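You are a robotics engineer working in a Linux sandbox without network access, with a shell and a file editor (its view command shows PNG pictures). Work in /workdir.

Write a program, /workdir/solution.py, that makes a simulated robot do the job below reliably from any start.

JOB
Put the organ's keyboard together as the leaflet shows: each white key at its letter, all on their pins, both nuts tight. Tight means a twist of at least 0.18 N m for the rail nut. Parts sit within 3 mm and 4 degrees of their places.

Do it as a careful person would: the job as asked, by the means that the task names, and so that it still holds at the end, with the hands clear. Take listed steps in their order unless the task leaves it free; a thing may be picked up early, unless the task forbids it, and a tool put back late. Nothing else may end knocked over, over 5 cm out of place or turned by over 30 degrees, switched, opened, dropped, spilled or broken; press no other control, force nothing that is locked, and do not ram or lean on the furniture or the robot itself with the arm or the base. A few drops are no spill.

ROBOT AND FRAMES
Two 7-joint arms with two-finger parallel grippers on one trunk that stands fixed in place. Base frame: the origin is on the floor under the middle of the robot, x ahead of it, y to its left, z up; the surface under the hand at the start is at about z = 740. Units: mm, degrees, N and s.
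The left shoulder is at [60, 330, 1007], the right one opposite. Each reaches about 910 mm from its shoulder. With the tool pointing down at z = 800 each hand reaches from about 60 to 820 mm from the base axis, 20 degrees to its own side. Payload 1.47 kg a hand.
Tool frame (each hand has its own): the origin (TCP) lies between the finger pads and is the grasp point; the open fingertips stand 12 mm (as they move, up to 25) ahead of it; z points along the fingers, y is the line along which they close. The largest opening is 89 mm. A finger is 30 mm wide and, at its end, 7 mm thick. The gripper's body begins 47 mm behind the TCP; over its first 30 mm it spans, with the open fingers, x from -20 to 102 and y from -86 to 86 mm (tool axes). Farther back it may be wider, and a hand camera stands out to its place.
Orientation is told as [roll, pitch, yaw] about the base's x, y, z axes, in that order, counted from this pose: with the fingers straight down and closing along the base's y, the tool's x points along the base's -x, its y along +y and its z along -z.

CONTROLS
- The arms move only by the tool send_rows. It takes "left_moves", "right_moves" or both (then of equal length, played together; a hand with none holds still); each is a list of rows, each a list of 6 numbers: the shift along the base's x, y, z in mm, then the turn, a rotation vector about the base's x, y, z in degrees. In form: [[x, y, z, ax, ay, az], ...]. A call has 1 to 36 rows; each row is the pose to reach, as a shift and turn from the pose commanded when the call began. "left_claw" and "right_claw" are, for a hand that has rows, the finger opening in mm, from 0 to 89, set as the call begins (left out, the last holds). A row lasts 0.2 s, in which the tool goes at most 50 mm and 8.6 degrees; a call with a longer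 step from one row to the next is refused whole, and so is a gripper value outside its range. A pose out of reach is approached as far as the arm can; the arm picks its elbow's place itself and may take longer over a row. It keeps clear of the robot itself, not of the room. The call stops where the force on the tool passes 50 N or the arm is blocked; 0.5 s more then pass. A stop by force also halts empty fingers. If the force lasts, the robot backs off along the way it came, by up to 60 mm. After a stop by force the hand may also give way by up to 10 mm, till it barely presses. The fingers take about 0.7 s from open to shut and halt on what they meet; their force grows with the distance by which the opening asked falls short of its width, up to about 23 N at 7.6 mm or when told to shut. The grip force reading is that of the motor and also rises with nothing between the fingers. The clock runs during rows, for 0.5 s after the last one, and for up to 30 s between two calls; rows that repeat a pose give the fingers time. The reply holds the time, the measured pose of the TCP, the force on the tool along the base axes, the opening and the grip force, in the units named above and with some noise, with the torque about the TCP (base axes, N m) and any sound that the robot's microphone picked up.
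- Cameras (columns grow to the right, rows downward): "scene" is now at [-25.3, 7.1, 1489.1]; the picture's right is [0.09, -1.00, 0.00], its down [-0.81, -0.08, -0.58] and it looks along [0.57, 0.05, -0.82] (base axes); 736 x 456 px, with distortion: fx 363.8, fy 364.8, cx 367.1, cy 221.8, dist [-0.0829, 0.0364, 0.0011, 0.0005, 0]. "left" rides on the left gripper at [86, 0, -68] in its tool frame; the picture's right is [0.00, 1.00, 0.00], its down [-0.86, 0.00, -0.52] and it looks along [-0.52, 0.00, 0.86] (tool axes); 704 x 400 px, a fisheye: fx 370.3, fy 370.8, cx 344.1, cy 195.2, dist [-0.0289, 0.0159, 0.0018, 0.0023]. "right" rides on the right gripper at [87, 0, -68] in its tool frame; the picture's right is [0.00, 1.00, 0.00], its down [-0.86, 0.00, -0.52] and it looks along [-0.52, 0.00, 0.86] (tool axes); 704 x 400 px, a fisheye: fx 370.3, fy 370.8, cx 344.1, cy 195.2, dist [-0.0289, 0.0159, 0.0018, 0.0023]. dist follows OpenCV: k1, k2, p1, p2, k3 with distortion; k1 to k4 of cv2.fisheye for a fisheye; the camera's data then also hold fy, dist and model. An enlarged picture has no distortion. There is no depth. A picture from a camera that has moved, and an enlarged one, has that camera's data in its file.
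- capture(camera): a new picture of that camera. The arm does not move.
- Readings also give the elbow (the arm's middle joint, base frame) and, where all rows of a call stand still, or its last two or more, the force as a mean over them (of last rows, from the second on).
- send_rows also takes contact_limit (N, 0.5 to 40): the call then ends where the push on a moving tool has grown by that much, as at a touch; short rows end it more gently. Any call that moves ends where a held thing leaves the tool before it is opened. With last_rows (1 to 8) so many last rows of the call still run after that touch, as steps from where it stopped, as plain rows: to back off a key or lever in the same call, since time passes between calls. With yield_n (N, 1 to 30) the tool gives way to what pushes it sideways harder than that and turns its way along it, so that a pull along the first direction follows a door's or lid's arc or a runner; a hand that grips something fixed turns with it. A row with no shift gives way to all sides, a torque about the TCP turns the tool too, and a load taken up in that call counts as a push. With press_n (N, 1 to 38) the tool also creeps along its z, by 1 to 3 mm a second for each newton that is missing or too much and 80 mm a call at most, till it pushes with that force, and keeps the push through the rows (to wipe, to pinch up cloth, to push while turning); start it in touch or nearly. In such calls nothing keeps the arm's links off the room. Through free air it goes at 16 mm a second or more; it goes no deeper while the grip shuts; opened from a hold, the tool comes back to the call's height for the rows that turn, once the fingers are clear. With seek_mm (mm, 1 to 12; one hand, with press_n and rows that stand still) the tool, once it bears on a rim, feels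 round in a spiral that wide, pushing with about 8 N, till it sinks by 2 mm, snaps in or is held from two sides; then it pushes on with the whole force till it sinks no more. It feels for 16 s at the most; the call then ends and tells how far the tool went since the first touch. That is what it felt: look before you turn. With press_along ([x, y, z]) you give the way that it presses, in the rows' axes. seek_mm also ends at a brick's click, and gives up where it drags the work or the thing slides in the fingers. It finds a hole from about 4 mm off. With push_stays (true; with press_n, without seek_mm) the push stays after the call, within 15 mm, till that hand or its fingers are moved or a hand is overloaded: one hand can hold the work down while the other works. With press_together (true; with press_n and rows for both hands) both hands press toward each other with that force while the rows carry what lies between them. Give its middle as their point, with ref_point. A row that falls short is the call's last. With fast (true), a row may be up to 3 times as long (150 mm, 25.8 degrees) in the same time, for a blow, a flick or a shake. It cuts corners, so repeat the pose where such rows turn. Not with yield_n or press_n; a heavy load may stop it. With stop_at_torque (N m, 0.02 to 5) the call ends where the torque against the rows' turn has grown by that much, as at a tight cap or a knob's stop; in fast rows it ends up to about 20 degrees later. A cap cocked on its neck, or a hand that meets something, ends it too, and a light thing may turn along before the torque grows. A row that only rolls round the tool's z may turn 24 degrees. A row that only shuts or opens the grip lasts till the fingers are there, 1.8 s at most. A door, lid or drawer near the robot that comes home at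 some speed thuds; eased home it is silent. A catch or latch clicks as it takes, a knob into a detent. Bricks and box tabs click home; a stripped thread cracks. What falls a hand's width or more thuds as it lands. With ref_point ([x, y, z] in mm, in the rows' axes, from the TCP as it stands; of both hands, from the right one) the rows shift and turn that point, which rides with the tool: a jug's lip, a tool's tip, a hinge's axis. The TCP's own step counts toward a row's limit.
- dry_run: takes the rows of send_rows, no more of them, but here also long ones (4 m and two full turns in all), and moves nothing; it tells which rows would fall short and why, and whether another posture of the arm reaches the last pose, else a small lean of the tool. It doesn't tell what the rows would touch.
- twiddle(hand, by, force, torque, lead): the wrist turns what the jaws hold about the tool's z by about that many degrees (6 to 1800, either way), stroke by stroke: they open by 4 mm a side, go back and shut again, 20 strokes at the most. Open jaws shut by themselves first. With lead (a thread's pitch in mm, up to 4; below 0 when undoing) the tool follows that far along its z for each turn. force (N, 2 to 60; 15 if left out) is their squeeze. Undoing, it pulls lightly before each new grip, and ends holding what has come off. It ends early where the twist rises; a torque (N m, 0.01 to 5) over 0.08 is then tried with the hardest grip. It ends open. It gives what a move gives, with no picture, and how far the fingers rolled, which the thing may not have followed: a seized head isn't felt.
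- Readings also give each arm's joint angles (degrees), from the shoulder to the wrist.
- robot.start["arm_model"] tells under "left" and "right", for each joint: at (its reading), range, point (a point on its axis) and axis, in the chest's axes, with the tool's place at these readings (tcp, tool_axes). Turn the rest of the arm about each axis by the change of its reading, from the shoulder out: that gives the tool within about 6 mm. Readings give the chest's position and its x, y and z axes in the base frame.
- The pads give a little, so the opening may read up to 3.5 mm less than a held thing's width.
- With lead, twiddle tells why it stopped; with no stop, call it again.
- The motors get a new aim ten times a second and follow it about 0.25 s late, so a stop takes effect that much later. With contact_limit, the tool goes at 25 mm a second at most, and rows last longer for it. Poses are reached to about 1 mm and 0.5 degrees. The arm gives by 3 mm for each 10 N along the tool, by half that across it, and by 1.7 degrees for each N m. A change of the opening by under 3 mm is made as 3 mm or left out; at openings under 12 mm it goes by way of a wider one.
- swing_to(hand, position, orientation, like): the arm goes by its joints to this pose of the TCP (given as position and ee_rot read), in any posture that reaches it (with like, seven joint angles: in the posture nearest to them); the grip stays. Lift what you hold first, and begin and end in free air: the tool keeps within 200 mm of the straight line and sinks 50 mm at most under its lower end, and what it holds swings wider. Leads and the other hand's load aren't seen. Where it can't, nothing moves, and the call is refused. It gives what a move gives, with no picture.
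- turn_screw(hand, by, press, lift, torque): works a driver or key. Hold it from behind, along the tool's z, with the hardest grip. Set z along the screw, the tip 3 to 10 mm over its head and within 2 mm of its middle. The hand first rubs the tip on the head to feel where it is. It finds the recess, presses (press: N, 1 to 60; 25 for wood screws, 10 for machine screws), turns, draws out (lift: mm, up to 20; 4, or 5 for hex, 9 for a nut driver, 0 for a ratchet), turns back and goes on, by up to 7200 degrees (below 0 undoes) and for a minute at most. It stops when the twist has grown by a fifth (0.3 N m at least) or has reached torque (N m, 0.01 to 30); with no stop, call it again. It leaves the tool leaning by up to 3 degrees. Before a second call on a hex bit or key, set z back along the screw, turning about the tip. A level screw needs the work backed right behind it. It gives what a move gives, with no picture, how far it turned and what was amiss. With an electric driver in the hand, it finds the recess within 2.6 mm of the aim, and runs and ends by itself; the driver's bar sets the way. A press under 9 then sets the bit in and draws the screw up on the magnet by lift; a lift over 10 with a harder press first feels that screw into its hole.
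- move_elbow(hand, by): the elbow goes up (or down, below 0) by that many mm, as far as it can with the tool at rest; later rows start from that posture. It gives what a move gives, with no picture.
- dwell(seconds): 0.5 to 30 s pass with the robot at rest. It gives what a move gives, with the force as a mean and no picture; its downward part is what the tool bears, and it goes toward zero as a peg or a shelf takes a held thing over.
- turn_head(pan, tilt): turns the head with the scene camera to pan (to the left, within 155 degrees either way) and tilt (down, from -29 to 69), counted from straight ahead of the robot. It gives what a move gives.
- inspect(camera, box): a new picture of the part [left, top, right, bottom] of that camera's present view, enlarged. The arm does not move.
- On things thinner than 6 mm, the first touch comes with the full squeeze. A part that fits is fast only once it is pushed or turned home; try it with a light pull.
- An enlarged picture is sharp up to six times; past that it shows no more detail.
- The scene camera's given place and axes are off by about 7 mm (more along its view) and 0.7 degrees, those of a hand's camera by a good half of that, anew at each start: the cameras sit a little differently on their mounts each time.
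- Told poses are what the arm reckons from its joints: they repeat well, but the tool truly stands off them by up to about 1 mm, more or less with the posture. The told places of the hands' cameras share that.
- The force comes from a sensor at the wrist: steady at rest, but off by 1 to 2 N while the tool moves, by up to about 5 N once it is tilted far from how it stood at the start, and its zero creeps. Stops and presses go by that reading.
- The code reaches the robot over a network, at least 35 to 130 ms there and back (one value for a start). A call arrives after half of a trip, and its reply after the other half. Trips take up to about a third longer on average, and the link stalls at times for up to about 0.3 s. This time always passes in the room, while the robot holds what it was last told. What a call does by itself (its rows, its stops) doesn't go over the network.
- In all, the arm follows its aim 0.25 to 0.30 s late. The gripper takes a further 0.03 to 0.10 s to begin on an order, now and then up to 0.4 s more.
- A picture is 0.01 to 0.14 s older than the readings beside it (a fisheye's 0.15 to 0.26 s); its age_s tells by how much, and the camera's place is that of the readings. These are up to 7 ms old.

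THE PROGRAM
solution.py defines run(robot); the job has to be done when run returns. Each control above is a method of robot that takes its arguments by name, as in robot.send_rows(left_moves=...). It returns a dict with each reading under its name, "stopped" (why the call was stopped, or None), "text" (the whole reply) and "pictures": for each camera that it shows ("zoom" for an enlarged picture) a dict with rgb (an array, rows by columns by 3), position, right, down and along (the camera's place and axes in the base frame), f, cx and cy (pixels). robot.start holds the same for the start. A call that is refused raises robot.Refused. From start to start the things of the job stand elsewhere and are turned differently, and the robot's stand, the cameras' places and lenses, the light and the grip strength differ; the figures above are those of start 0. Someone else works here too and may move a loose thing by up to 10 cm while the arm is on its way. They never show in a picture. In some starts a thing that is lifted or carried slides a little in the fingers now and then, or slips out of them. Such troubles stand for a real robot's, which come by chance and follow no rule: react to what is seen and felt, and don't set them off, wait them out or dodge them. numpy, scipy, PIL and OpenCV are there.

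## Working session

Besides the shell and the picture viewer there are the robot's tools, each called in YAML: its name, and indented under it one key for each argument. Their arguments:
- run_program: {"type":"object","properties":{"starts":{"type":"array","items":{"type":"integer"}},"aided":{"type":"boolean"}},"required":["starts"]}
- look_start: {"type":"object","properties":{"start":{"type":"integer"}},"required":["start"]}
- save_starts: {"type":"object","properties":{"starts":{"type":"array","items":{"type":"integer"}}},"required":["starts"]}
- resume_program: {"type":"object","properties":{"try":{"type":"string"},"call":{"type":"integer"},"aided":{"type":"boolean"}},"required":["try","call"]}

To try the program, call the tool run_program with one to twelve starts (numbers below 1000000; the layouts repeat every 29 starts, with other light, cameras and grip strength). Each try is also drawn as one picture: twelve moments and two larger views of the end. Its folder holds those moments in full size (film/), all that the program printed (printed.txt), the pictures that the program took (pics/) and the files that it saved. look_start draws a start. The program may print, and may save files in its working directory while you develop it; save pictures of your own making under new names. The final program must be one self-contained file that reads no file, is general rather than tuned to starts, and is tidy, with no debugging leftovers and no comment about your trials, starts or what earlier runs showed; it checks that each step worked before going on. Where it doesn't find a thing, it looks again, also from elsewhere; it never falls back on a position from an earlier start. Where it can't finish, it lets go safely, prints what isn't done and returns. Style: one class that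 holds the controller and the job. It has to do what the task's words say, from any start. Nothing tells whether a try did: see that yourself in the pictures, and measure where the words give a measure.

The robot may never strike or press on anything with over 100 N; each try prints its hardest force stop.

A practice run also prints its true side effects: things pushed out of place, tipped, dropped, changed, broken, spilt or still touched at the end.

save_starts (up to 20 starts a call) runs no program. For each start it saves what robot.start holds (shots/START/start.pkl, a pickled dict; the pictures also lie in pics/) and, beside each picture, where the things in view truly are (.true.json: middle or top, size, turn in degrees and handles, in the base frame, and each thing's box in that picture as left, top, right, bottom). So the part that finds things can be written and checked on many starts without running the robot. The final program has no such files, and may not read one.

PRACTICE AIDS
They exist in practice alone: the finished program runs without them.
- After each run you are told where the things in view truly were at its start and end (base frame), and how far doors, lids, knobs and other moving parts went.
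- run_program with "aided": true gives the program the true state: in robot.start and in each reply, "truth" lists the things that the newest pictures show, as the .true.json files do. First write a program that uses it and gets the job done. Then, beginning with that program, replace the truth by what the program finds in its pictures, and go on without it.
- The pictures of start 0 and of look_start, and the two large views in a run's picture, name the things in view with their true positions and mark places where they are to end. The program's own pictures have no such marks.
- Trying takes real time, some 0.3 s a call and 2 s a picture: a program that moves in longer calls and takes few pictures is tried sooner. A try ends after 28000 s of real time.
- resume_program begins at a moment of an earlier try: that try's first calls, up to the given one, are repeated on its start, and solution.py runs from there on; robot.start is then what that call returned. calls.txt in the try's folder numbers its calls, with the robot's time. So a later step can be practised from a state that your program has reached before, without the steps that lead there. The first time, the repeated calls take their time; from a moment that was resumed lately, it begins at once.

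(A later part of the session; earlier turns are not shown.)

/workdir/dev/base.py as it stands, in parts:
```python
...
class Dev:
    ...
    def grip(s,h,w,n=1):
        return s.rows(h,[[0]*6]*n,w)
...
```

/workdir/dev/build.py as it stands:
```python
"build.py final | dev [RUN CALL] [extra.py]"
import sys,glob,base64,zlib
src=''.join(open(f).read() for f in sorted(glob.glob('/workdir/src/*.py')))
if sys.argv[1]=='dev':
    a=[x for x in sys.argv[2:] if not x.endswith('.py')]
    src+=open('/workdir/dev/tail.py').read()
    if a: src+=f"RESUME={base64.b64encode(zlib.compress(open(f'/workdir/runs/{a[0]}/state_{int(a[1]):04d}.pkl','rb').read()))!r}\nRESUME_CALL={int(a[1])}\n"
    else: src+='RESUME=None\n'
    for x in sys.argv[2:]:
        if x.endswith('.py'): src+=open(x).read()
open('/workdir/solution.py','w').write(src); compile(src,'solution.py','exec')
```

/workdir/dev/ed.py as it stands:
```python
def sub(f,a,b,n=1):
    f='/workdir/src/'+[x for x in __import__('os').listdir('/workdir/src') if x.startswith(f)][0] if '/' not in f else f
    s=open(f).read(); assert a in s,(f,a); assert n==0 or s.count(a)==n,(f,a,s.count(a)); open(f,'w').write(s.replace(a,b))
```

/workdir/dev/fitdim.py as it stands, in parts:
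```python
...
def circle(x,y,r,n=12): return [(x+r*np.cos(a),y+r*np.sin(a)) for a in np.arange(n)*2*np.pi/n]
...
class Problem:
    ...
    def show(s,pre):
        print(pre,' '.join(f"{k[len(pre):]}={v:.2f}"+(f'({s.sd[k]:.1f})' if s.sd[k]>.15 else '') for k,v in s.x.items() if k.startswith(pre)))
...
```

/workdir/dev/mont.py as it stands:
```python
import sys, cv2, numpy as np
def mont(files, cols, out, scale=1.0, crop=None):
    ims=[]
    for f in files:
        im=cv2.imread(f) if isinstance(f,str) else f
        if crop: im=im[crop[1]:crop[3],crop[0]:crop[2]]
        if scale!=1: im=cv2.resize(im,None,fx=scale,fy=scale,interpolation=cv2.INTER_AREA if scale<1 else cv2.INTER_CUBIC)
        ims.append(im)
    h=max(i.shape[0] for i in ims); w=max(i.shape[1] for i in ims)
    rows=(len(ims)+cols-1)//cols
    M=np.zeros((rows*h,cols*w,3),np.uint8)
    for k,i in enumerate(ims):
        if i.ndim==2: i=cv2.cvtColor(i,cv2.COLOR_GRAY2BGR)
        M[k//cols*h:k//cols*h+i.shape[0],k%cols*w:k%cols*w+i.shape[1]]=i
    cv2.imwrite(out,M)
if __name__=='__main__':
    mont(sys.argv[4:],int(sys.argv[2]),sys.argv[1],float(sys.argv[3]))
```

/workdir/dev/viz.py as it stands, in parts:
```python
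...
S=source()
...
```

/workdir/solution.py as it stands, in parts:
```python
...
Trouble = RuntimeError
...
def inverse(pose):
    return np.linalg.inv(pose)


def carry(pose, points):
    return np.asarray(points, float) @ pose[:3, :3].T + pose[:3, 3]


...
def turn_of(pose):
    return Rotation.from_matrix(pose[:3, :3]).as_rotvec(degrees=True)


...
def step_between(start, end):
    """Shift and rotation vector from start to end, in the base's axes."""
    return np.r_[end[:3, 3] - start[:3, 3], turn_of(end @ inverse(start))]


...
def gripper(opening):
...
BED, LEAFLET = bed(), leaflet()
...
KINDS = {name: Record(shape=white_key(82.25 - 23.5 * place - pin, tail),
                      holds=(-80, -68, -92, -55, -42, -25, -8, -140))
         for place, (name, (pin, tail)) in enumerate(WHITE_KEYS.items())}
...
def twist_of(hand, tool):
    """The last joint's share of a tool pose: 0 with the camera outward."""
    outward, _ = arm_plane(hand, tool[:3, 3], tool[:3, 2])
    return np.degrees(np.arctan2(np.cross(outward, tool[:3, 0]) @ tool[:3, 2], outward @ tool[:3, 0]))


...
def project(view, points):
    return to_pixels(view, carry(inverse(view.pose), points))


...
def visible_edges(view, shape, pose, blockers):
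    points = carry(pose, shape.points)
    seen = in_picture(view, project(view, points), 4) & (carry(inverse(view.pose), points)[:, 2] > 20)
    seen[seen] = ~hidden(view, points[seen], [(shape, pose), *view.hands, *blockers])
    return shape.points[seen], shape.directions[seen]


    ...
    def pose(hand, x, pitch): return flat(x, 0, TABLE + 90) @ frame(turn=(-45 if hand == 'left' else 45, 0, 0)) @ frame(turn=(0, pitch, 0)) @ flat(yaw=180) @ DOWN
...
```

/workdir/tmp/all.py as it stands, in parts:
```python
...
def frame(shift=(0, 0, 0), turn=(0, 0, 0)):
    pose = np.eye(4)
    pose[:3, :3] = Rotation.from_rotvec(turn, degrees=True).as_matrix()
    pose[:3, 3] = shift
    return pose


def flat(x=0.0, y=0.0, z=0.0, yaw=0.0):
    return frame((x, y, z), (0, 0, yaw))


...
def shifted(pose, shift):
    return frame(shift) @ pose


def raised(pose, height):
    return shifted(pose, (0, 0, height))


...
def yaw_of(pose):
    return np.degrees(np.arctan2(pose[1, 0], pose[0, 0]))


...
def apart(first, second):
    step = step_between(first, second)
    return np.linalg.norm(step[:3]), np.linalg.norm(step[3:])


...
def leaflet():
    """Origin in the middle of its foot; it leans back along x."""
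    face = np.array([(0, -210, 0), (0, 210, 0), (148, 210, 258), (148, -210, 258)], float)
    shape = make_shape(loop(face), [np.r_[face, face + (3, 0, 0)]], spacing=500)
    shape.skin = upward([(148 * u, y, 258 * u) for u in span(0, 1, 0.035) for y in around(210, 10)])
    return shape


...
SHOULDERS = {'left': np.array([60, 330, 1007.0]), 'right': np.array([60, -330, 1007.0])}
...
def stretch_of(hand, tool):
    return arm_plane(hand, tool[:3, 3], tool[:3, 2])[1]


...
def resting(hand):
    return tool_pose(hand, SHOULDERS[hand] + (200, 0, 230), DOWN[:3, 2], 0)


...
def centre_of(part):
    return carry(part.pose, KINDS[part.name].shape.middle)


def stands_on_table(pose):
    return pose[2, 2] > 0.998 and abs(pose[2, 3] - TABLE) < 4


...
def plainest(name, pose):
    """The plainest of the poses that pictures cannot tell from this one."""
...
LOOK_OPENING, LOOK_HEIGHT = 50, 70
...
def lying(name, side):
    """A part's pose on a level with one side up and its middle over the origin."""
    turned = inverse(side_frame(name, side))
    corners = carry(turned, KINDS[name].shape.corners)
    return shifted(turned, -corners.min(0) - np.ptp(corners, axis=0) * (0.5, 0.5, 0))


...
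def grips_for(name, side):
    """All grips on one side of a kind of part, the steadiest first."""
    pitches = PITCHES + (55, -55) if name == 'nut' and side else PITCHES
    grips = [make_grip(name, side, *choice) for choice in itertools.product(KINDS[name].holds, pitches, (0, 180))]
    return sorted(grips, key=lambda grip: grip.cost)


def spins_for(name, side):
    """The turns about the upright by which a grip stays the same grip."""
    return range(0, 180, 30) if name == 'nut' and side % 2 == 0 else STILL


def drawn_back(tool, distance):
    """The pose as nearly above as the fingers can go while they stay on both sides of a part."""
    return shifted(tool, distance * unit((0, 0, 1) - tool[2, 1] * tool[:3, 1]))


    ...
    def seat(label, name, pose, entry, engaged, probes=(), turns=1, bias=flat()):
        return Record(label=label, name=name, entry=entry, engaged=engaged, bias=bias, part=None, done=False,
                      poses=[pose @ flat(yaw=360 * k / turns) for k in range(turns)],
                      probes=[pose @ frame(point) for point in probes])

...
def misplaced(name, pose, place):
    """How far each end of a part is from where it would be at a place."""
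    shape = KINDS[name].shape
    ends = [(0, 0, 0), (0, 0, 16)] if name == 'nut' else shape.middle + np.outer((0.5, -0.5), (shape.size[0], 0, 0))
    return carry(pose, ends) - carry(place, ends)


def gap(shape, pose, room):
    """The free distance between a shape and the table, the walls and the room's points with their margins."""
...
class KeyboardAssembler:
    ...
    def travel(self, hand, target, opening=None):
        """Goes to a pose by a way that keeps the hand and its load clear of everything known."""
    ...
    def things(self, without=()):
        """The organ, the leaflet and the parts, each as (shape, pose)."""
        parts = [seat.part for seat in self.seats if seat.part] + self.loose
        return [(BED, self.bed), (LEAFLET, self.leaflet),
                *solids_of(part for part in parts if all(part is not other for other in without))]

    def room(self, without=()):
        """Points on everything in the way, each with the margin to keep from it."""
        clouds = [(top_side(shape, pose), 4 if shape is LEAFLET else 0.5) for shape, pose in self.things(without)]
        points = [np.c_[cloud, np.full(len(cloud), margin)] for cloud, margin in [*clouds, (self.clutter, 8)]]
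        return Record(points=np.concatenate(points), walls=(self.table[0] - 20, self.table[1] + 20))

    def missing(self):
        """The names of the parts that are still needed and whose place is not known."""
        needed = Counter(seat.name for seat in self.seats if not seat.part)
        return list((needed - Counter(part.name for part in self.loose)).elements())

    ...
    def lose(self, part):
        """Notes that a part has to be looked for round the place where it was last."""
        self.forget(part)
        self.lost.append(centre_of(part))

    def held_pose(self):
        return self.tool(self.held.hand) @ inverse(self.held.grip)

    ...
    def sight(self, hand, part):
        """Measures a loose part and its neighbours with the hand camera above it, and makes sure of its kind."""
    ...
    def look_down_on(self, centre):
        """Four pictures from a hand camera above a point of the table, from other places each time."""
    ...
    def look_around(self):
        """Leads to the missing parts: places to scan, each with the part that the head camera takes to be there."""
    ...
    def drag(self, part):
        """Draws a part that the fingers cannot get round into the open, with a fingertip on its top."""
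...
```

```bash
cd /workdir/dev; python3 - <<'E'
from ed import sub
sub('f_',"self.leads, self.scans = iter(()), 0","self.leads, self.scans = self.look_around(), 0")
sub('f_',"""self.things(), self.table)
        self.leads = self.look_around()
""","""self.things(), self.table)
""")
sub('f_',"""            if not self.missing() or not self.leads.gi_frame:
                self.leads = self.look_around()
""","")
sub('f_',"""            self.lose(part)
            raise Trouble(f'the {part.name} part slipped""","""            self.lose(part)
            self.leads = self.look_around()
            raise Trouble(f'the {part.name} part slipped""")
sub('f_',"""            self.leads = self.look_around()
            raise Trouble(f'no {seat.name}""","""            raise Trouble(f'no {seat.name}""")
sub('f_',"""        self.failed = []
        for _""","""        self.failed = []
        if not self.missing() or seat.name in self.missing():
            self.leads = self.look_around()
        for _""")
sub('f_',"""        plan, hand = self.plan(parts), None
        for _ in range(3):
            if plan is None:
                self.drag(parts[0])
                raise Trouble(f'no hand could get round the {parts[0].name} part')
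            if plan.hand == hand:
                break
            hand, parts, name = plan.hand, [plan.part], plan.part.name
            self.travel(hand, drawn_back(plan.tool, LOOK_HEIGHT), LOOK_OPENING)
            self.sight(hand, plan.part)
            if plan.part.name != name:
                raise Trouble(f'the key taken for {name} is {plan.part.name}')
            plan = self.plan(parts, [hand]) if _ < 2 else None
""","""        plan, looked = self.plan(parts), []
        while plan and plan.hand not in looked:
            looked.append(plan.hand)
            parts, name = [plan.part], plan.part.name
            self.travel(plan.hand, drawn_back(plan.tool, LOOK_HEIGHT), LOOK_OPENING)
            self.sight(plan.hand, plan.part)
            if plan.part.name != name:
                raise Trouble(f'the key taken for {name} is {plan.part.name}')
            plan = self.plan(parts, [plan.hand])
        if plan is None:
            self.drag(parts[0])
            raise Trouble(f'no hand could get round the {parts[0].name} part')
""")
E
cat > tail.py <<'E'


# ======== development harness ========
import pickle, time, base64, zlib, traceback
np.set_printoptions(precision=1, suppress=True, linewidth=200)
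DEV = Record(calls=0, t0=time.time(), job=None, fits=[])
_fit = fit
def fit(views, shape, pose, blockers, *a, **k):
    r = _fit(views, shape, pose, blockers, *a, **k)
    if len(views) == 1 and getattr(views[0], 'tag', None): DEV.fits.append((views[0], shape, Record(**vars(r)), blockers))
    return r
def _name(shape):
    return 'bed' if shape is BED else next((n for n, k in KINDS.items() if k.shape is shape), '?')
def _flush():
    if not DEV.fits: return
    view = DEV.fits[0][0]; best = {}
    for v, s, r, b in DEV.fits:
        k = tuple((carry(r.pose, s.middle)[:2] // 30).tolist())
        if k not in best or r.support > best[k][1].support: best[k] = (s, r, b)
    print('   fit', view.tag, ' '.join(f'{_name(s)}:{r.support:.2f}' for v, s, r, b in DEV.fits))
    im = np.ascontiguousarray((255 * (view.rgb / 255) ** .75).astype(np.uint8)[..., ::-1])
    for k, (s, r, b) in best.items():
        for u in project(view, carry(r.pose, visible_edges(view, s, r.pose, b)[0])): cv2.circle(im, (int(u[0] + .5), int(u[1] + .5)), 1, (255, 255, 0) if s is BED else (0, 255, 0), -1)
    cv2.imwrite(f'fit_{view.tag}.jpg', im, [cv2.IMWRITE_JPEG_QUALITY, 88]); DEV.fits = []
class Spy:
    def __init__(s, robot): s.r = robot; s.start = robot.start; s.Refused = robot.Refused
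    def __getattr__(s, name):
        def call(**k):
            _flush(); DEV.calls += 1
            r = getattr(s.r, name)(**k)
            if r.get('stopped') and 'as much as was asked' not in r['stopped'] and 'torque' not in r['stopped']: print('   STOP', DEV.calls, r['t'], r['stopped'][:90], r['left_position'], r['right_position'])
            if name in ('move_elbow', 'swing_to'): print('   ', name, DEV.calls, k['hand'], _j(DEV.job, k['hand']), '->', np.round(r[k['hand'] + '_joint angles']).astype(int).tolist())
            for line in r.get('text', '').split('\n'):
                if any(w in line for w in ('thud', 'crack', 'click', 'hear')): print('   HEARD', DEV.calls, line[:120])
            return r
        return call
def _wrap(name, show):
    old = getattr(KeyboardAssembler, name)
    def new(self, *a, **k):
        DEV.before = self.held and self.held.grip
        r = old(self, *a, **k)
        text = show(self, r, *a, **k)
        if text is not None: print(f'[{DEV.calls} t={self.reading["t"]:.0f} real={time.time() - DEV.t0:.0f}] {name}: {text}')
        return r
    setattr(KeyboardAssembler, name, new)
def _light(self):
    s = {k: v for k, v in self.__dict__.items() if k not in ('robot', 'leads')}
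    s['reading'] = {k: v for k, v in s['reading'].items() if k not in ('pictures', 'truth', 'arm_model')}
    s['lenses'] = {c: {k: v for k, v in p.items() if k != 'rgb'} for c, p in s['lenses'].items()}
    return s
def _small(view): return dict(jpg=cv2.imencode('.png', view.rgb.astype(np.uint8))[1], f=view.f, centre=view.centre, pose=view.pose, hands=[(2 * s.solids[0][:, 1].min(), p) for s, p in view.hands])
def _tag(self, view, hand, points):
    view.tag = f'{DEV.calls:04d}'; pickle.dump(dict(state=_light(self), hand=hand, views=[_small(view)]), open(f'view_{view.tag}.pkl', 'wb'))
def _keep(kind):
    def keep(self, views, *a):
        DEV.views = views = views if isinstance(views, list) else [views]
        pickle.dump(dict(state=_light(self), args=a, views=[_small(v) for v in views]), open(f'{kind}_{DEV.calls:04d}.pkl', 'wb'))
    return keep
def _j(self, h): return np.round(self.reading[h + '_joint angles']).astype(int).tolist()
def _p(p): return f'{p.name}{centre_of(p).round().astype(int).tolist()}' + ('' if stands_on_table(p.pose) else f'up{p.pose[2, :3]}') + f'{getattr(p, "support", 0):.2f}'
def _scanned(self, r, centre):
    ims = []
    for view in DEV.views[:2]:
        im = np.ascontiguousarray((255 * (view.rgb / 255) ** .65).astype(np.uint8)[..., ::-1])
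        for p in self.loose:
            s = KINDS[p.name].shape
            for u in project(view, carry(p.pose, visible_edges(view, s, p.pose, self.things([p]))[0])): im[int(u[1] + .5), int(u[0] + .5)] = (0, 255, 0)
        ims.append(im[60:620])
    cv2.imwrite(f'scan_{DEV.calls:04d}.jpg', np.hstack(ims), [cv2.IMWRITE_JPEG_QUALITY, 92])
    new = [p for p in self.loose if not hasattr(p, 'old')]
    for p in new: p.old = 1
    return f'SCAN {centre[:2].round()} found ' + ' '.join(_p(p) for p in new if hasattr(p, 'support')) + f' missing {self.missing()}'
def _bearings(s, r):
    for p in s.loose: p.old = 1
    return ' '.join(_p(p) for p in s.loose) + f' clutter {len(s.clutter)} missing {s.missing()}'
_wrap('close_up', _tag); _wrap('look_down_on', _keep('scan')); _wrap('overview', _keep('survey')); _wrap('scan', _scanned); _wrap('get_bearings', _bearings)
_wrap('calibrate', lambda s, r, h: f'{h} bed {r} mount {s.mount[h][:3, 3]} {turn_of(s.mount[h])}')
_wrap('pick_up', lambda s, p, *a: f'{p.part.name} {p.hand} side {p.grip.side} hold {p.grip.hold} pitch {p.grip.pitch} open {p.opening} twist {twist_of(p.hand, p.tool):.0f} direct {p.seat_pose is not None} dw {s.held.width - p.grip.width:.1f} {_j(s, p.hand)}')
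_wrap('measure_held', lambda s, r, *a: f'{step_between(inverse(DEV.before), inverse(s.held.grip))}')
_wrap('settle', lambda s, r, place: f'{misplaced(s.held.name, s.held_pose(), place).ravel()}')
_wrap('feel', lambda s, r, h, t, l: f'left {r:.1f} F {s.reading[h + "_force"]} stop {bool(s.reading["stopped"])}' if s.held or s.reading['stopped'] else None)
_wrap('bed_in', lambda s, r, *a: f'{step_between(s.bed, r)}')
_wrap('height_at', lambda s, r, *a: f'{r:.1f}')
_wrap('stroke', lambda s, r, p, *a: None if r is None else f'RESIST {r:.0f} of {p.sweep}')
_wrap('hand_over', lambda s, r, g: f'HANDED to {s.held.hand} side {s.held.side} hold {g.hold} {_j(s, "left")} {_j(s, "right")}')
_wrap('put_down', lambda s, r: f'PUT {_p(s.loose[-1]) if not s.lost else s.lost[-1]}')
_wrap('drag', lambda s, r, p: f'DRAG {_p(p)}')
_wrap('let_go', lambda s, r, *a: next((f'{misplaced(r.name, r.pose, x.part.pose).ravel()}' for x in s.seats if x.part and not x.done), None))
_old_recover = KeyboardAssembler.recover
def _recover(self):
    pickle.dump(_light(self), open(f'state_{DEV.calls:04d}.pkl', 'wb')); print(f'--- {next(s for s in self.seats if not s.done).label} (call {DEV.calls})')
    return _old_recover(self)
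KeyboardAssembler.recover = _recover
def run(robot):
    import builtins; log = open('log.txt', 'w', buffering=1); global print
    print = lambda *a: builtins.print(*a, file=log)
    spy = Spy(robot)
    if RESUME is None: job = KeyboardAssembler(spy)
    else:
        job = KeyboardAssembler.__new__(KeyboardAssembler); job.__dict__.update(pickle.loads(zlib.decompress(base64.b64decode(RESUME)))); job.robot = spy
        DEV.calls = RESUME_CALL; job.get_bearings = lambda: None; job.leads = job.look_around()
        globals()['_light'] = (lambda f: lambda s: {k: v for k, v in f(s).items() if k != 'get_bearings'})(_light)
    DEV.job = job
    try: (EXTRA or type(job).run)(job)
    except Exception: print(traceback.format_exc(limit=-4)); builtins.print(traceback.format_exc(limit=-1))
    finally: _flush(); print('END', DEV.calls, f'real={time.time() - DEV.t0:.0f}')
EXTRA = None
E
cat > replay.py <<'E'
from viz import *
def _job(state):
    job=S.KeyboardAssembler.__new__(S.KeyboardAssembler); job.__dict__.update(state); return job
def load(run,kind,call):
    d=pickle.load(open(f'/workdir/runs/{run}/{kind}_{call:04d}.pkl','rb'))
    views=[S.Record(rgb=cv2.imdecode(v['jpg'],1).astype(np.float32),f=v['f'],centre=v['centre'],pose=v['pose'],hands=[(S.gripper(round(w)),p) for w,p in v['hands']]) for v in d['views']]
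    return _job(d['state']),views,d.get('hand') or d.get('args')
def state(run,call): return _job(pickle.load(open(f'/workdir/runs/{run}/state_{call:04d}.pkl','rb')))
E
cat > brief.py <<'E'
import sys,re,glob
for run in [r for a in sys.argv[1:] for r in sorted(glob.glob(f'/workdir/runs/{a}*'))]:
    print('=====',run[14:]); last=shown=prev=None; H=[]; R=[]; tries={}
    for l in open(f'{run}/log.txt'):
        l=l.rstrip(); s=re.sub(r' t=\d+ real=\d+','',l)
        if l.startswith('---'): seat=l; continue
        if 'pick_up:' in l: last=re.sub(r'pick_up: |\[[-\d, ]+\]$','',s); continue
        if 'height_at' in l: H.append(float(l.split()[-1])); continue
        if 'RESIST' in l: R.append(l.split()[-3]); continue
        if 'settle:' in l: tries[last]=tries.get(last,0)+1; continue
        if 'get_bearings' in l:
            if not l.endswith('[]'): print(l[l.index('clutter'):])
            continue
        if l.startswith('[') and not any(w in l for w in ('SCAN','HANDED','PUT','DRAG')) or l.startswith('   fit') or 'move_elbow' in l or 'swing_to' in l or 'left the tool' in l or 'HEARD' in l: continue
        if l==prev: continue
        prev=l
        if last!=shown and not l.startswith('END'): print('  ',last); shown=last
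        print(re.sub(r'scan: |put_down: |hand_over: | \[[-\d, ]+\] \[[-\d, ]+\]$| missing \[\]','',s)[:170])
    print('touch',min(H,default=0),max(H,default=0),'resist',*R,'pecks',[(k.split(' side')[0],v) for k,v in tries.items() if v>1])
E
cd ..; python3 dev/build.py dev; python3 -m pyflakes solution.py 2>/dev/null | head
```

```text
(no output)
```

run_program:
  starts: [0]

```text
start 0: the program ran to its end; ended at 15 s after 13 calls; force stops 0; side effects: none; picture: runs/024_start0/film.png
truly, at the start (base frame, mm): white organ key middle [570.0, -332.0, 749.0], turned -99.0 degrees; black organ key middle [610.0, 332.0, 754.0], turned -88.0 degrees; white organ key middle [526.0, 284.0, 749.0], turned -81.0 degrees; black organ key middle [632.0, 181.0, 754.0], turned -91.0 degrees; white organ key middle [549.0, 133.0, 749.0], turned 99.0 degrees; white organ key middle [605.0, -539.0, 749.0], turned 150.0 degrees; black organ key middle [627.0, -282.0, 754.0], turned -87.0 degrees; white organ key middle [668.0, 375.0, 749.0], turned -96.0 degrees; black organ key middle [615.0, -385.0, 754.0], turned -88.0 degrees; white organ key middle [582.0, -425.0, 749.0], turned -87.0 degrees; black organ key middle [813.0, -255.0, 754.0], turned 127.0 degrees; white organ key middle [593.0, 224.0, 749.0], turned 94.0 degrees; wide organ key middle [593.0, -229.0, 749.0], turned 98.0 degrees; front strip middle [380.0, -37.0, 751.0], turned -117.0 degrees; hold-down rail middle [505.0, 438.0, 746.0], turned 4.0 degrees; rail nut middle [829.0, -398.0, 748.0], turned -107.0 degrees
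truly, at the end (base frame, mm): white organ key middle [570.0, -332.0, 749.0], turned -99.0 degrees; black organ key middle [610.0, 332.0, 754.0], turned -88.0 degrees; white organ key middle [526.0, 284.0, 749.0], turned -81.0 degrees; black organ key middle [632.0, 181.0, 754.0], turned -91.0 degrees; white organ key middle [549.0, 133.0, 749.0], turned 99.0 degrees; white organ key middle [605.0, -539.0, 749.0], turned 150.0 degrees; black organ key middle [627.0, -282.0, 754.0], turned -87.0 degrees; white organ key middle [668.0, 375.0, 749.0], turned -96.0 degrees; black organ key middle [615.0, -385.0, 754.0], turned -88.0 degrees; white organ key middle [582.0, -425.0, 749.0], turned -87.0 degrees; black organ key middle [813.0, -255.0, 754.0], turned 127.0 degrees; white organ key middle [593.0, 224.0, 749.0], turned 94.0 degrees; wide organ key middle [593.0, -229.0, 749.0], turned 98.0 degrees; front strip middle [380.0, -37.0, 751.0], turned -117.0 degrees; hold-down rail middle [505.0, 438.0, 746.0], turned 4.0 degrees; rail nut middle [829.0, -398.0, 748.0], turned -107.0 degrees
Traceback (most recent call last):
  File "solution.py", line 1128, in travel
    levels = (0,) * (apart(start, target)[0] < 200) + (105, 130, 170, 240, 320)
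             ~~~~~^~~~~~~~~~~~~~~~~~~~~~~~~~~~~~~~~
TypeError: can't multiply sequence by non-int of type 'numpy.bool'
```

```bash
cd /workdir/dev; python3 - <<'E'
from ed import sub
sub('f_',"""        levels = (0,) * (apart(start, target)[0] < 200) + (105, 130, 170, 240, 320)
        for level, pull in itertools.product(levels, (0, 70, 160, 260)):""","""        lowest = 0 if apart(start, target)[0] < 200 else 105
        for level, pull in itertools.product((lowest, 115, 135, 170, 240, 320), (0, 70, 160, 260)):""")
E
cat > mock.py <<'E'
"kinematic mock: mock.py MODE RUN..."
from viz import *
import random,traceback,re
from scipy.spatial.transform import Rotation as R
class Bot:
    class Refused(Exception): pass
    def __init__(s):
        s.T={h:S.resting(h) for h in S.SHOULDERS}; s.w={h:89 for h in S.SHOULDERS}; s.start=dict(s.read(),pictures={}); s.n=0; s.grab=None; s.strokes=0
    def read(s,stopped=None):
        r={'stopped':stopped,'t':0}
        for h,T in s.T.items(): r.update({f'{h}_position':T[:3,3].tolist(),f'{h}_ee_rot':R.from_matrix((T@S.DOWN)[:3,:3]).as_euler('xyz',degrees=True).tolist(),f'{h}_gripper_width':s.w[h],f'{h}_joint angles':[0]*7})
        return r
    def send_rows(s,**k):
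        h='left' if 'left_moves' in k else 'right'; rows=np.array(k[h+'_moves']); s.n+=1; assert np.isfinite(rows).all() and 0<len(rows)<=36
        P=[S.frame(r[:3])@S.frame(s.T[h][:3,3],r[3:])@S.frame(-s.T[h][:3,3])@s.T[h] for r in rows]
        for a,b in zip([s.T[h]]+P,P):
            d,g=S.apart(a,b); assert d<50 and g<8.6,(d,g)
        s.T[h]=P[-1]
        if h+'_claw' in k: s.w[h]=k[h+'_claw'] or s.grab or 0; assert 0<=s.w[h]<=89
        if 'stop_at_torque' in k:
            s.strokes+=1
            if s.strokes%5>=3: s.T[h]=P[2]; return s.read('torque')
        return s.read()
    def swing_to(s,hand,position,orientation,like): s.T[hand]=S.frame(position,R.from_euler('xyz',orientation,degrees=True).as_rotvec(degrees=True))@S.DOWN; return s.read()
class Job(S.KeyboardAssembler):
    def get_bearings(s): pass
    def sight(s,h,p): pass
    def close_up(s,*a): pass
    def bed_in(s,v): return s.bed
    def measure_held(s,*a): s.held.measured=True
    def look_around(s): yield from ()
    def lose(s,p): s.gone=S.Record(name=p.name,pose=S.plainest(p.name,p.pose)); super().lose(p)
    def scan(s,c):
        s.robot.grab=None; s.picture=lambda *a:None; s.look_down_on(np.r_[c[:2],S.TABLE]); p=s.gone; p.pose=S.plainest(p.name,S.raised(p.pose,S.TABLE-S.carry(p.pose,S.KINDS[p.name].shape.corners)[:,2].min())); s.loose.append(p); s.log.append('scan')
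    def grasp(s,h,n,g,t):
        s.robot.grab=g.width; super().grasp(h,n,g,t); s.robot.grab=None
        s.log.append(f'{h[0]}'+(f's{g.side}' if g.side else '')+(f'p{g.pitch}' if g.pitch else '')+(f'h{g.hold}' if g.hold!=S.KINDS[n].holds[0] else ''))
    def height_at(s,spot): super().height_at(spot); return 0
    def tighten(s,n): s.robot.grab=24.5; super().tighten(n); s.robot.grab=None
    def drag(s,p): s.log.append('DRAG'); super().drag(p); s.gone.pose=S.shifted(s.gone.pose,(s.aim[s.last][:3,3]-S.centre_of(p))*(1,1,0))
    def travel(s,h,*a): s.last=h; super().travel(h,*a)
    def complete(s,seat):
        s.log=[]; t=time.time()
        try: super().complete(seat)
        finally: print(f'{seat.name}:'+','.join(s.log)+(f'({time.time()-t:.0f}s)' if time.time()-t>12 else ''),end=' ',flush=True)
def make(run):
    st=pickle.load(open(sorted(glob.glob(f'/workdir/runs/{run}/state_*.pkl'))[0],'rb'))
    job=Job(Bot()); job.__dict__.update({k:st[k] for k in ('table','bed','leaflet','clutter','loose')})
    for p in job.loose: p.pose=S.flat(*p.pose[:2,3],S.TABLE,S.yaw_of(p.pose))
    return job
if __name__=='__main__':
  for run in sys.argv[2:]:
    job=make(run); print('\n==',run,job.missing()); rng=random.Random(run)
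    if sys.argv[1]=='tumble':
        for p in job.loose:
            if rng.random()<.5 or p.name=='nut':
                side=rng.choice((1,3,1,3,2)); p.pose=S.plainest(p.name,S.flat(*S.centre_of(p)[:2],S.TABLE,S.yaw_of(p.pose))@S.lying(p.name,side))
    try: job.run()
    except Exception: print(traceback.format_exc(limit=-3))
E
(timeout 560 python3 mock.py plain 020_start16 020_start17 021_start3 > ../tmp/o1 2>&1 &  timeout 560 python3 mock.py tumble 020_start1 020_start2 > ../tmp/o2 2>&1; wait); cat ../tmp/o1 ../tmp/o2
```

```text
== 020_start16 []
C:l D:l E:l F:rp8h-140 G:l A:rp16 B:l wide C:l black:l black:l black:l black:lh-98 black:r,l strip:l(23s) hold-down rail: no hand could get round the rail part
rail:DRAG,scan,lp45,l(13s) nut:r,l nut:rp25 
== 020_start17 []
C:rp8h-92 D:l E:rh-92 F:r G:l A:r B:lp8 wide C:rh-68 black:l black:l black:rh-72 black:rh-72 black:r strip:l(29s) rail:lp25h105,rh-105 nut:rp25 right nut: no fingertip can get there
right nut: no fingertip can get there
right nut: no fingertip can get there
right nut: no fingertip can get there
right nut: no fingertip can get there
right nut: no fingertip can get there
right nut: no fingertip can get there
right nut: no fingertip can get there
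right nut: no fingertip can get there
right nut: no fingertip can get there
right nut: no fingertip can get there
right nut: no fingertip can get there
right nut: no fingertip can get there
right nut: no fingertip can get there
right nut: no fingertip can get there
right nut: no fingertip can get there
nut:DRAG,DRAG,DRAG,DRAG,DRAG,DRAG,DRAG,DRAG,DRAG,DRAG,DRAG,DRAG,DRAG,DRAG,DRAG,DRAG Giving up: the right nut could not be fitted. Not done: right nut.

== 021_start3 []
C:rp8h-140 D:l E:l F:rp8 G:l A:r B:l wide C:r black:l black:l black:rp8h-72 black:rh-98 black:rh2,rh-72 strip:l(24s) rail:lp16h-25,lh105 nut:r,l right nut: no hand could get round the nut part
nut:DRAG,scan,rp25 
== 020_start1 []
C:rs2,ls1h-25,scan,rs1,lh-25,l D:ls1,scan,rs1,lh-25,l E:ls3,rh-25,l F:rs1p8,lh-25,l G:l A:r B:l wide C:rs1,lh-25,r black:ls3,rh2,l black:rs1,lh2,l black:rs3,lh2,l black:ls3,rh2,l black:ls3h-88,rh-8,rh-72 strip:ls1,rh75,l(40s) rail:lp25h-25 nut:rs1p55,scan,l nut:rs1p25,scan,rs1p55,scan,rp8 
== 020_start2 []
C:rs1h-68,lh-140,l D:l E:l F:rs2,ls1h-25,scan,ls1,rh-25,l G:l A:rp8 B:ls3,rh-25,l wide C:rh-92 black:l black:l black:rp8h-98 black:lp-8h-88 black:rs1h-8,lh-72,l strip:l(25s) rail:ls1,rh75,lh25 nut:rs1p25,scan,rs1p55,scan,l nut:rs1p25,scan,rs1p55,scan,rp8 
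```

```bash
cd /workdir/dev; cat > far.py <<'E'
from mock import *
import itertools
for run,name in (('020_start17','nut'),('021_start3','nut'),('020_start16','rail')):
    job=make(run); job.loose=[p for p in job.loose if p.name==name]; room=job.room()
    print(run,'walls',room.walls,'clutter',job.clutter[:,:2].mean(0) if len(job.clutter) else None,np.ptp(job.clutter[:,:2],axis=0) if len(job.clutter) else None,'leaflet',job.leaflet[:2,3],S.yaw_of(job.leaflet))
    for p in job.loose:
        hand=min(S.SHOULDERS,key=lambda h:np.linalg.norm(S.SHOULDERS[h]-p.pose[:3,3]))
        print(' ',S.centre_of(p).round(),round(S.yaw_of(p.pose)),'dist',np.linalg.norm((S.centre_of(p)-S.SHOULDERS[hand])[:2]).round())
        for pitch in (16,25,35,45):
            out=[]
            for g in S.grips_for(name,0):
                if abs(g.pitch)!=pitch: continue
                for spin in S.spins_for(name,0):
                    t=p.pose@S.flat(yaw=spin)@g.pose; l=S.drawn_back(t,70)
                    out.append((round(S.stretch_of(hand,t)),round(S.stretch_of(hand,l)),round(S.twist_of(hand,t)),g.hold,round(S.gap(S.gripper(round(g.width+9)),t,room),1),round(S.gap(S.gripper(50),l,room),1)))
            print('    ',pitch,[tuple(map(float,o)) for o in sorted(out)[:3]])
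E
python3 far.py
```

```text
020_start17 walls (array([ 178., -662.]), array([1079.,  662.])) clutter [ 970.27 -506.47] [66. 78.] leaflet [831.82 -34.  ] -1.2004091448590246
  [ 907. -298.  748.] 3 dist 848.0
     16 [(704.0, 705.0, -1.0, 0.0, -4.0, -4.0), (704.0, 705.0, 179.0, 0.0, -4.0, -4.0), (712.0, 714.0, -147.0, 0.0, -4.0, -4.0)]
     25 [(671.0, 670.0, -1.0, 0.0, -4.0, -4.0), (671.0, 670.0, 179.0, 0.0, -4.0, -4.0), (684.0, 683.0, -144.0, 0.0, -4.0, -4.0)]
     35 [(641.0, 636.0, -1.0, 0.0, -4.0, -3.0), (641.0, 636.0, 179.0, 0.0, -4.0, -3.0), (657.0, 654.0, -139.0, 0.0, -4.0, -4.0)]
     45 [(619.0, 610.0, -2.0, 0.0, -4.0, -2.6), (619.0, 610.0, 178.0, 0.0, -12.4, -2.6), (637.0, 630.0, -130.0, 0.0, -12.4, -4.0)]
  [ 861. -451.  748.] 0 dist 811.0
     16 [(667.0, 669.0, -9.0, 0.0, 4.2, 30.0), (667.0, 669.0, 171.0, 0.0, 4.2, 30.0), (672.0, 674.0, -155.0, 0.0, -0.3, 30.0)]
     25 [(635.0, 634.0, -10.0, 0.0, 4.2, 30.0), (635.0, 634.0, 170.0, 0.0, 4.2, 30.0), (641.0, 641.0, -152.0, 0.0, -0.3, 30.0)]
     35 [(605.0, 600.0, -13.0, 0.0, 3.0, 30.0), (605.0, 600.0, 167.0, 0.0, 3.0, 30.0), (613.0, 609.0, -148.0, 0.0, -0.3, 30.0)]
     45 [(584.0, 575.0, -16.0, 0.0, 2.9, 30.0), (584.0, 575.0, 164.0, 0.0, -12.4, 30.0), (593.0, 584.0, -140.0, 0.0, -12.4, 30.0)]
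021_start3 walls (array([ 181., -614.]), array([1082.,  713.])) clutter [ 957. -459.] [42. 42.] leaflet [854.29  20.48] -1.576415197170985
  [ 641. -401.  748.] -2 dist 585.0
     16 [(442.0, 444.0, -6.0, 0.0, 4.2, 30.0), (442.0, 444.0, 174.0, 0.0, 4.2, 30.0), (448.0, 451.0, -151.0, 0.0, -0.3, 30.0)]
     25 [(409.0, 408.0, -7.0, 0.0, 4.2, 30.0), (409.0, 408.0, 173.0, 0.0, 4.2, 30.0), (419.0, 418.0, -147.0, 0.0, -0.3, 30.0)]
     35 [(382.0, 374.0, -9.0, 0.0, 3.0, 30.0), (382.0, 374.0, 171.0, 0.0, 3.0, 30.0), (393.0, 388.0, -140.0, 0.0, -0.3, 30.0)]
     45 [(365.0, 350.0, -13.0, 0.0, 2.9, 30.0), (365.0, 350.0, 167.0, 0.0, -12.4, 30.0), (376.0, 364.0, -129.0, 0.0, -12.4, 30.0)]
  [ 871. -231.  748.] -2 dist 817.0
     16 [(673.0, 675.0, -170.0, 0.0, -4.0, 5.9), (673.0, 675.0, 10.0, 0.0, -4.0, 5.9), (677.0, 680.0, -24.0, 0.0, -4.0, -3.3)]
     25 [(641.0, 640.0, -169.0, 0.0, -4.0, 6.9), (641.0, 640.0, 11.0, 0.0, -4.0, 6.9), (647.0, 646.0, -27.0, 0.0, -4.0, 13.9)]
     35 [(611.0, 607.0, -167.0, 0.0, -4.0, 8.7), (611.0, 607.0, 13.0, 0.0, -4.0, 8.7), (619.0, 615.0, -32.0, 0.0, -0.3, 19.9)]
     45 [(590.0, 581.0, -163.0, 0.0, -12.4, 10.5), (590.0, 581.0, 17.0, 0.0, -3.2, 10.5), (598.0, 590.0, -39.0, 0.0, -0.3, 22.9)]
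020_start16 walls (array([ 181., -512.]), array([1061.,  812.])) clutter [ 957. -363.] [42. 54.] leaflet [811.84  83.34] 2.095071727062009
  [906. 453. 746.] 110 dist 855.0
     16 [(760.0, 763.0, -90.0, 105.0, 2.8, 30.0), (760.0, 763.0, 90.0, 105.0, 2.8, 30.0), (761.0, 764.0, -92.0, 75.0, 2.8, 30.0)]
     25 [(760.0, 762.0, -91.0, 50.0, 2.8, 30.0), (760.0, 762.0, -89.0, 75.0, 2.8, 30.0), (760.0, 762.0, 89.0, 50.0, 2.8, 30.0)]
     35 [(761.0, 761.0, -90.0, 0.0, -0.5, 30.0), (761.0, 761.0, -89.0, 25.0, 2.7, 30.0), (761.0, 761.0, -88.0, 50.0, 2.7, 30.0)]
     45 [(762.0, 760.0, -87.0, 0.0, -12.3, 30.0), (762.0, 760.0, 93.0, 0.0, 2.7, 30.0), (763.0, 760.0, -88.0, -25.0, -12.3, 30.0)]
```

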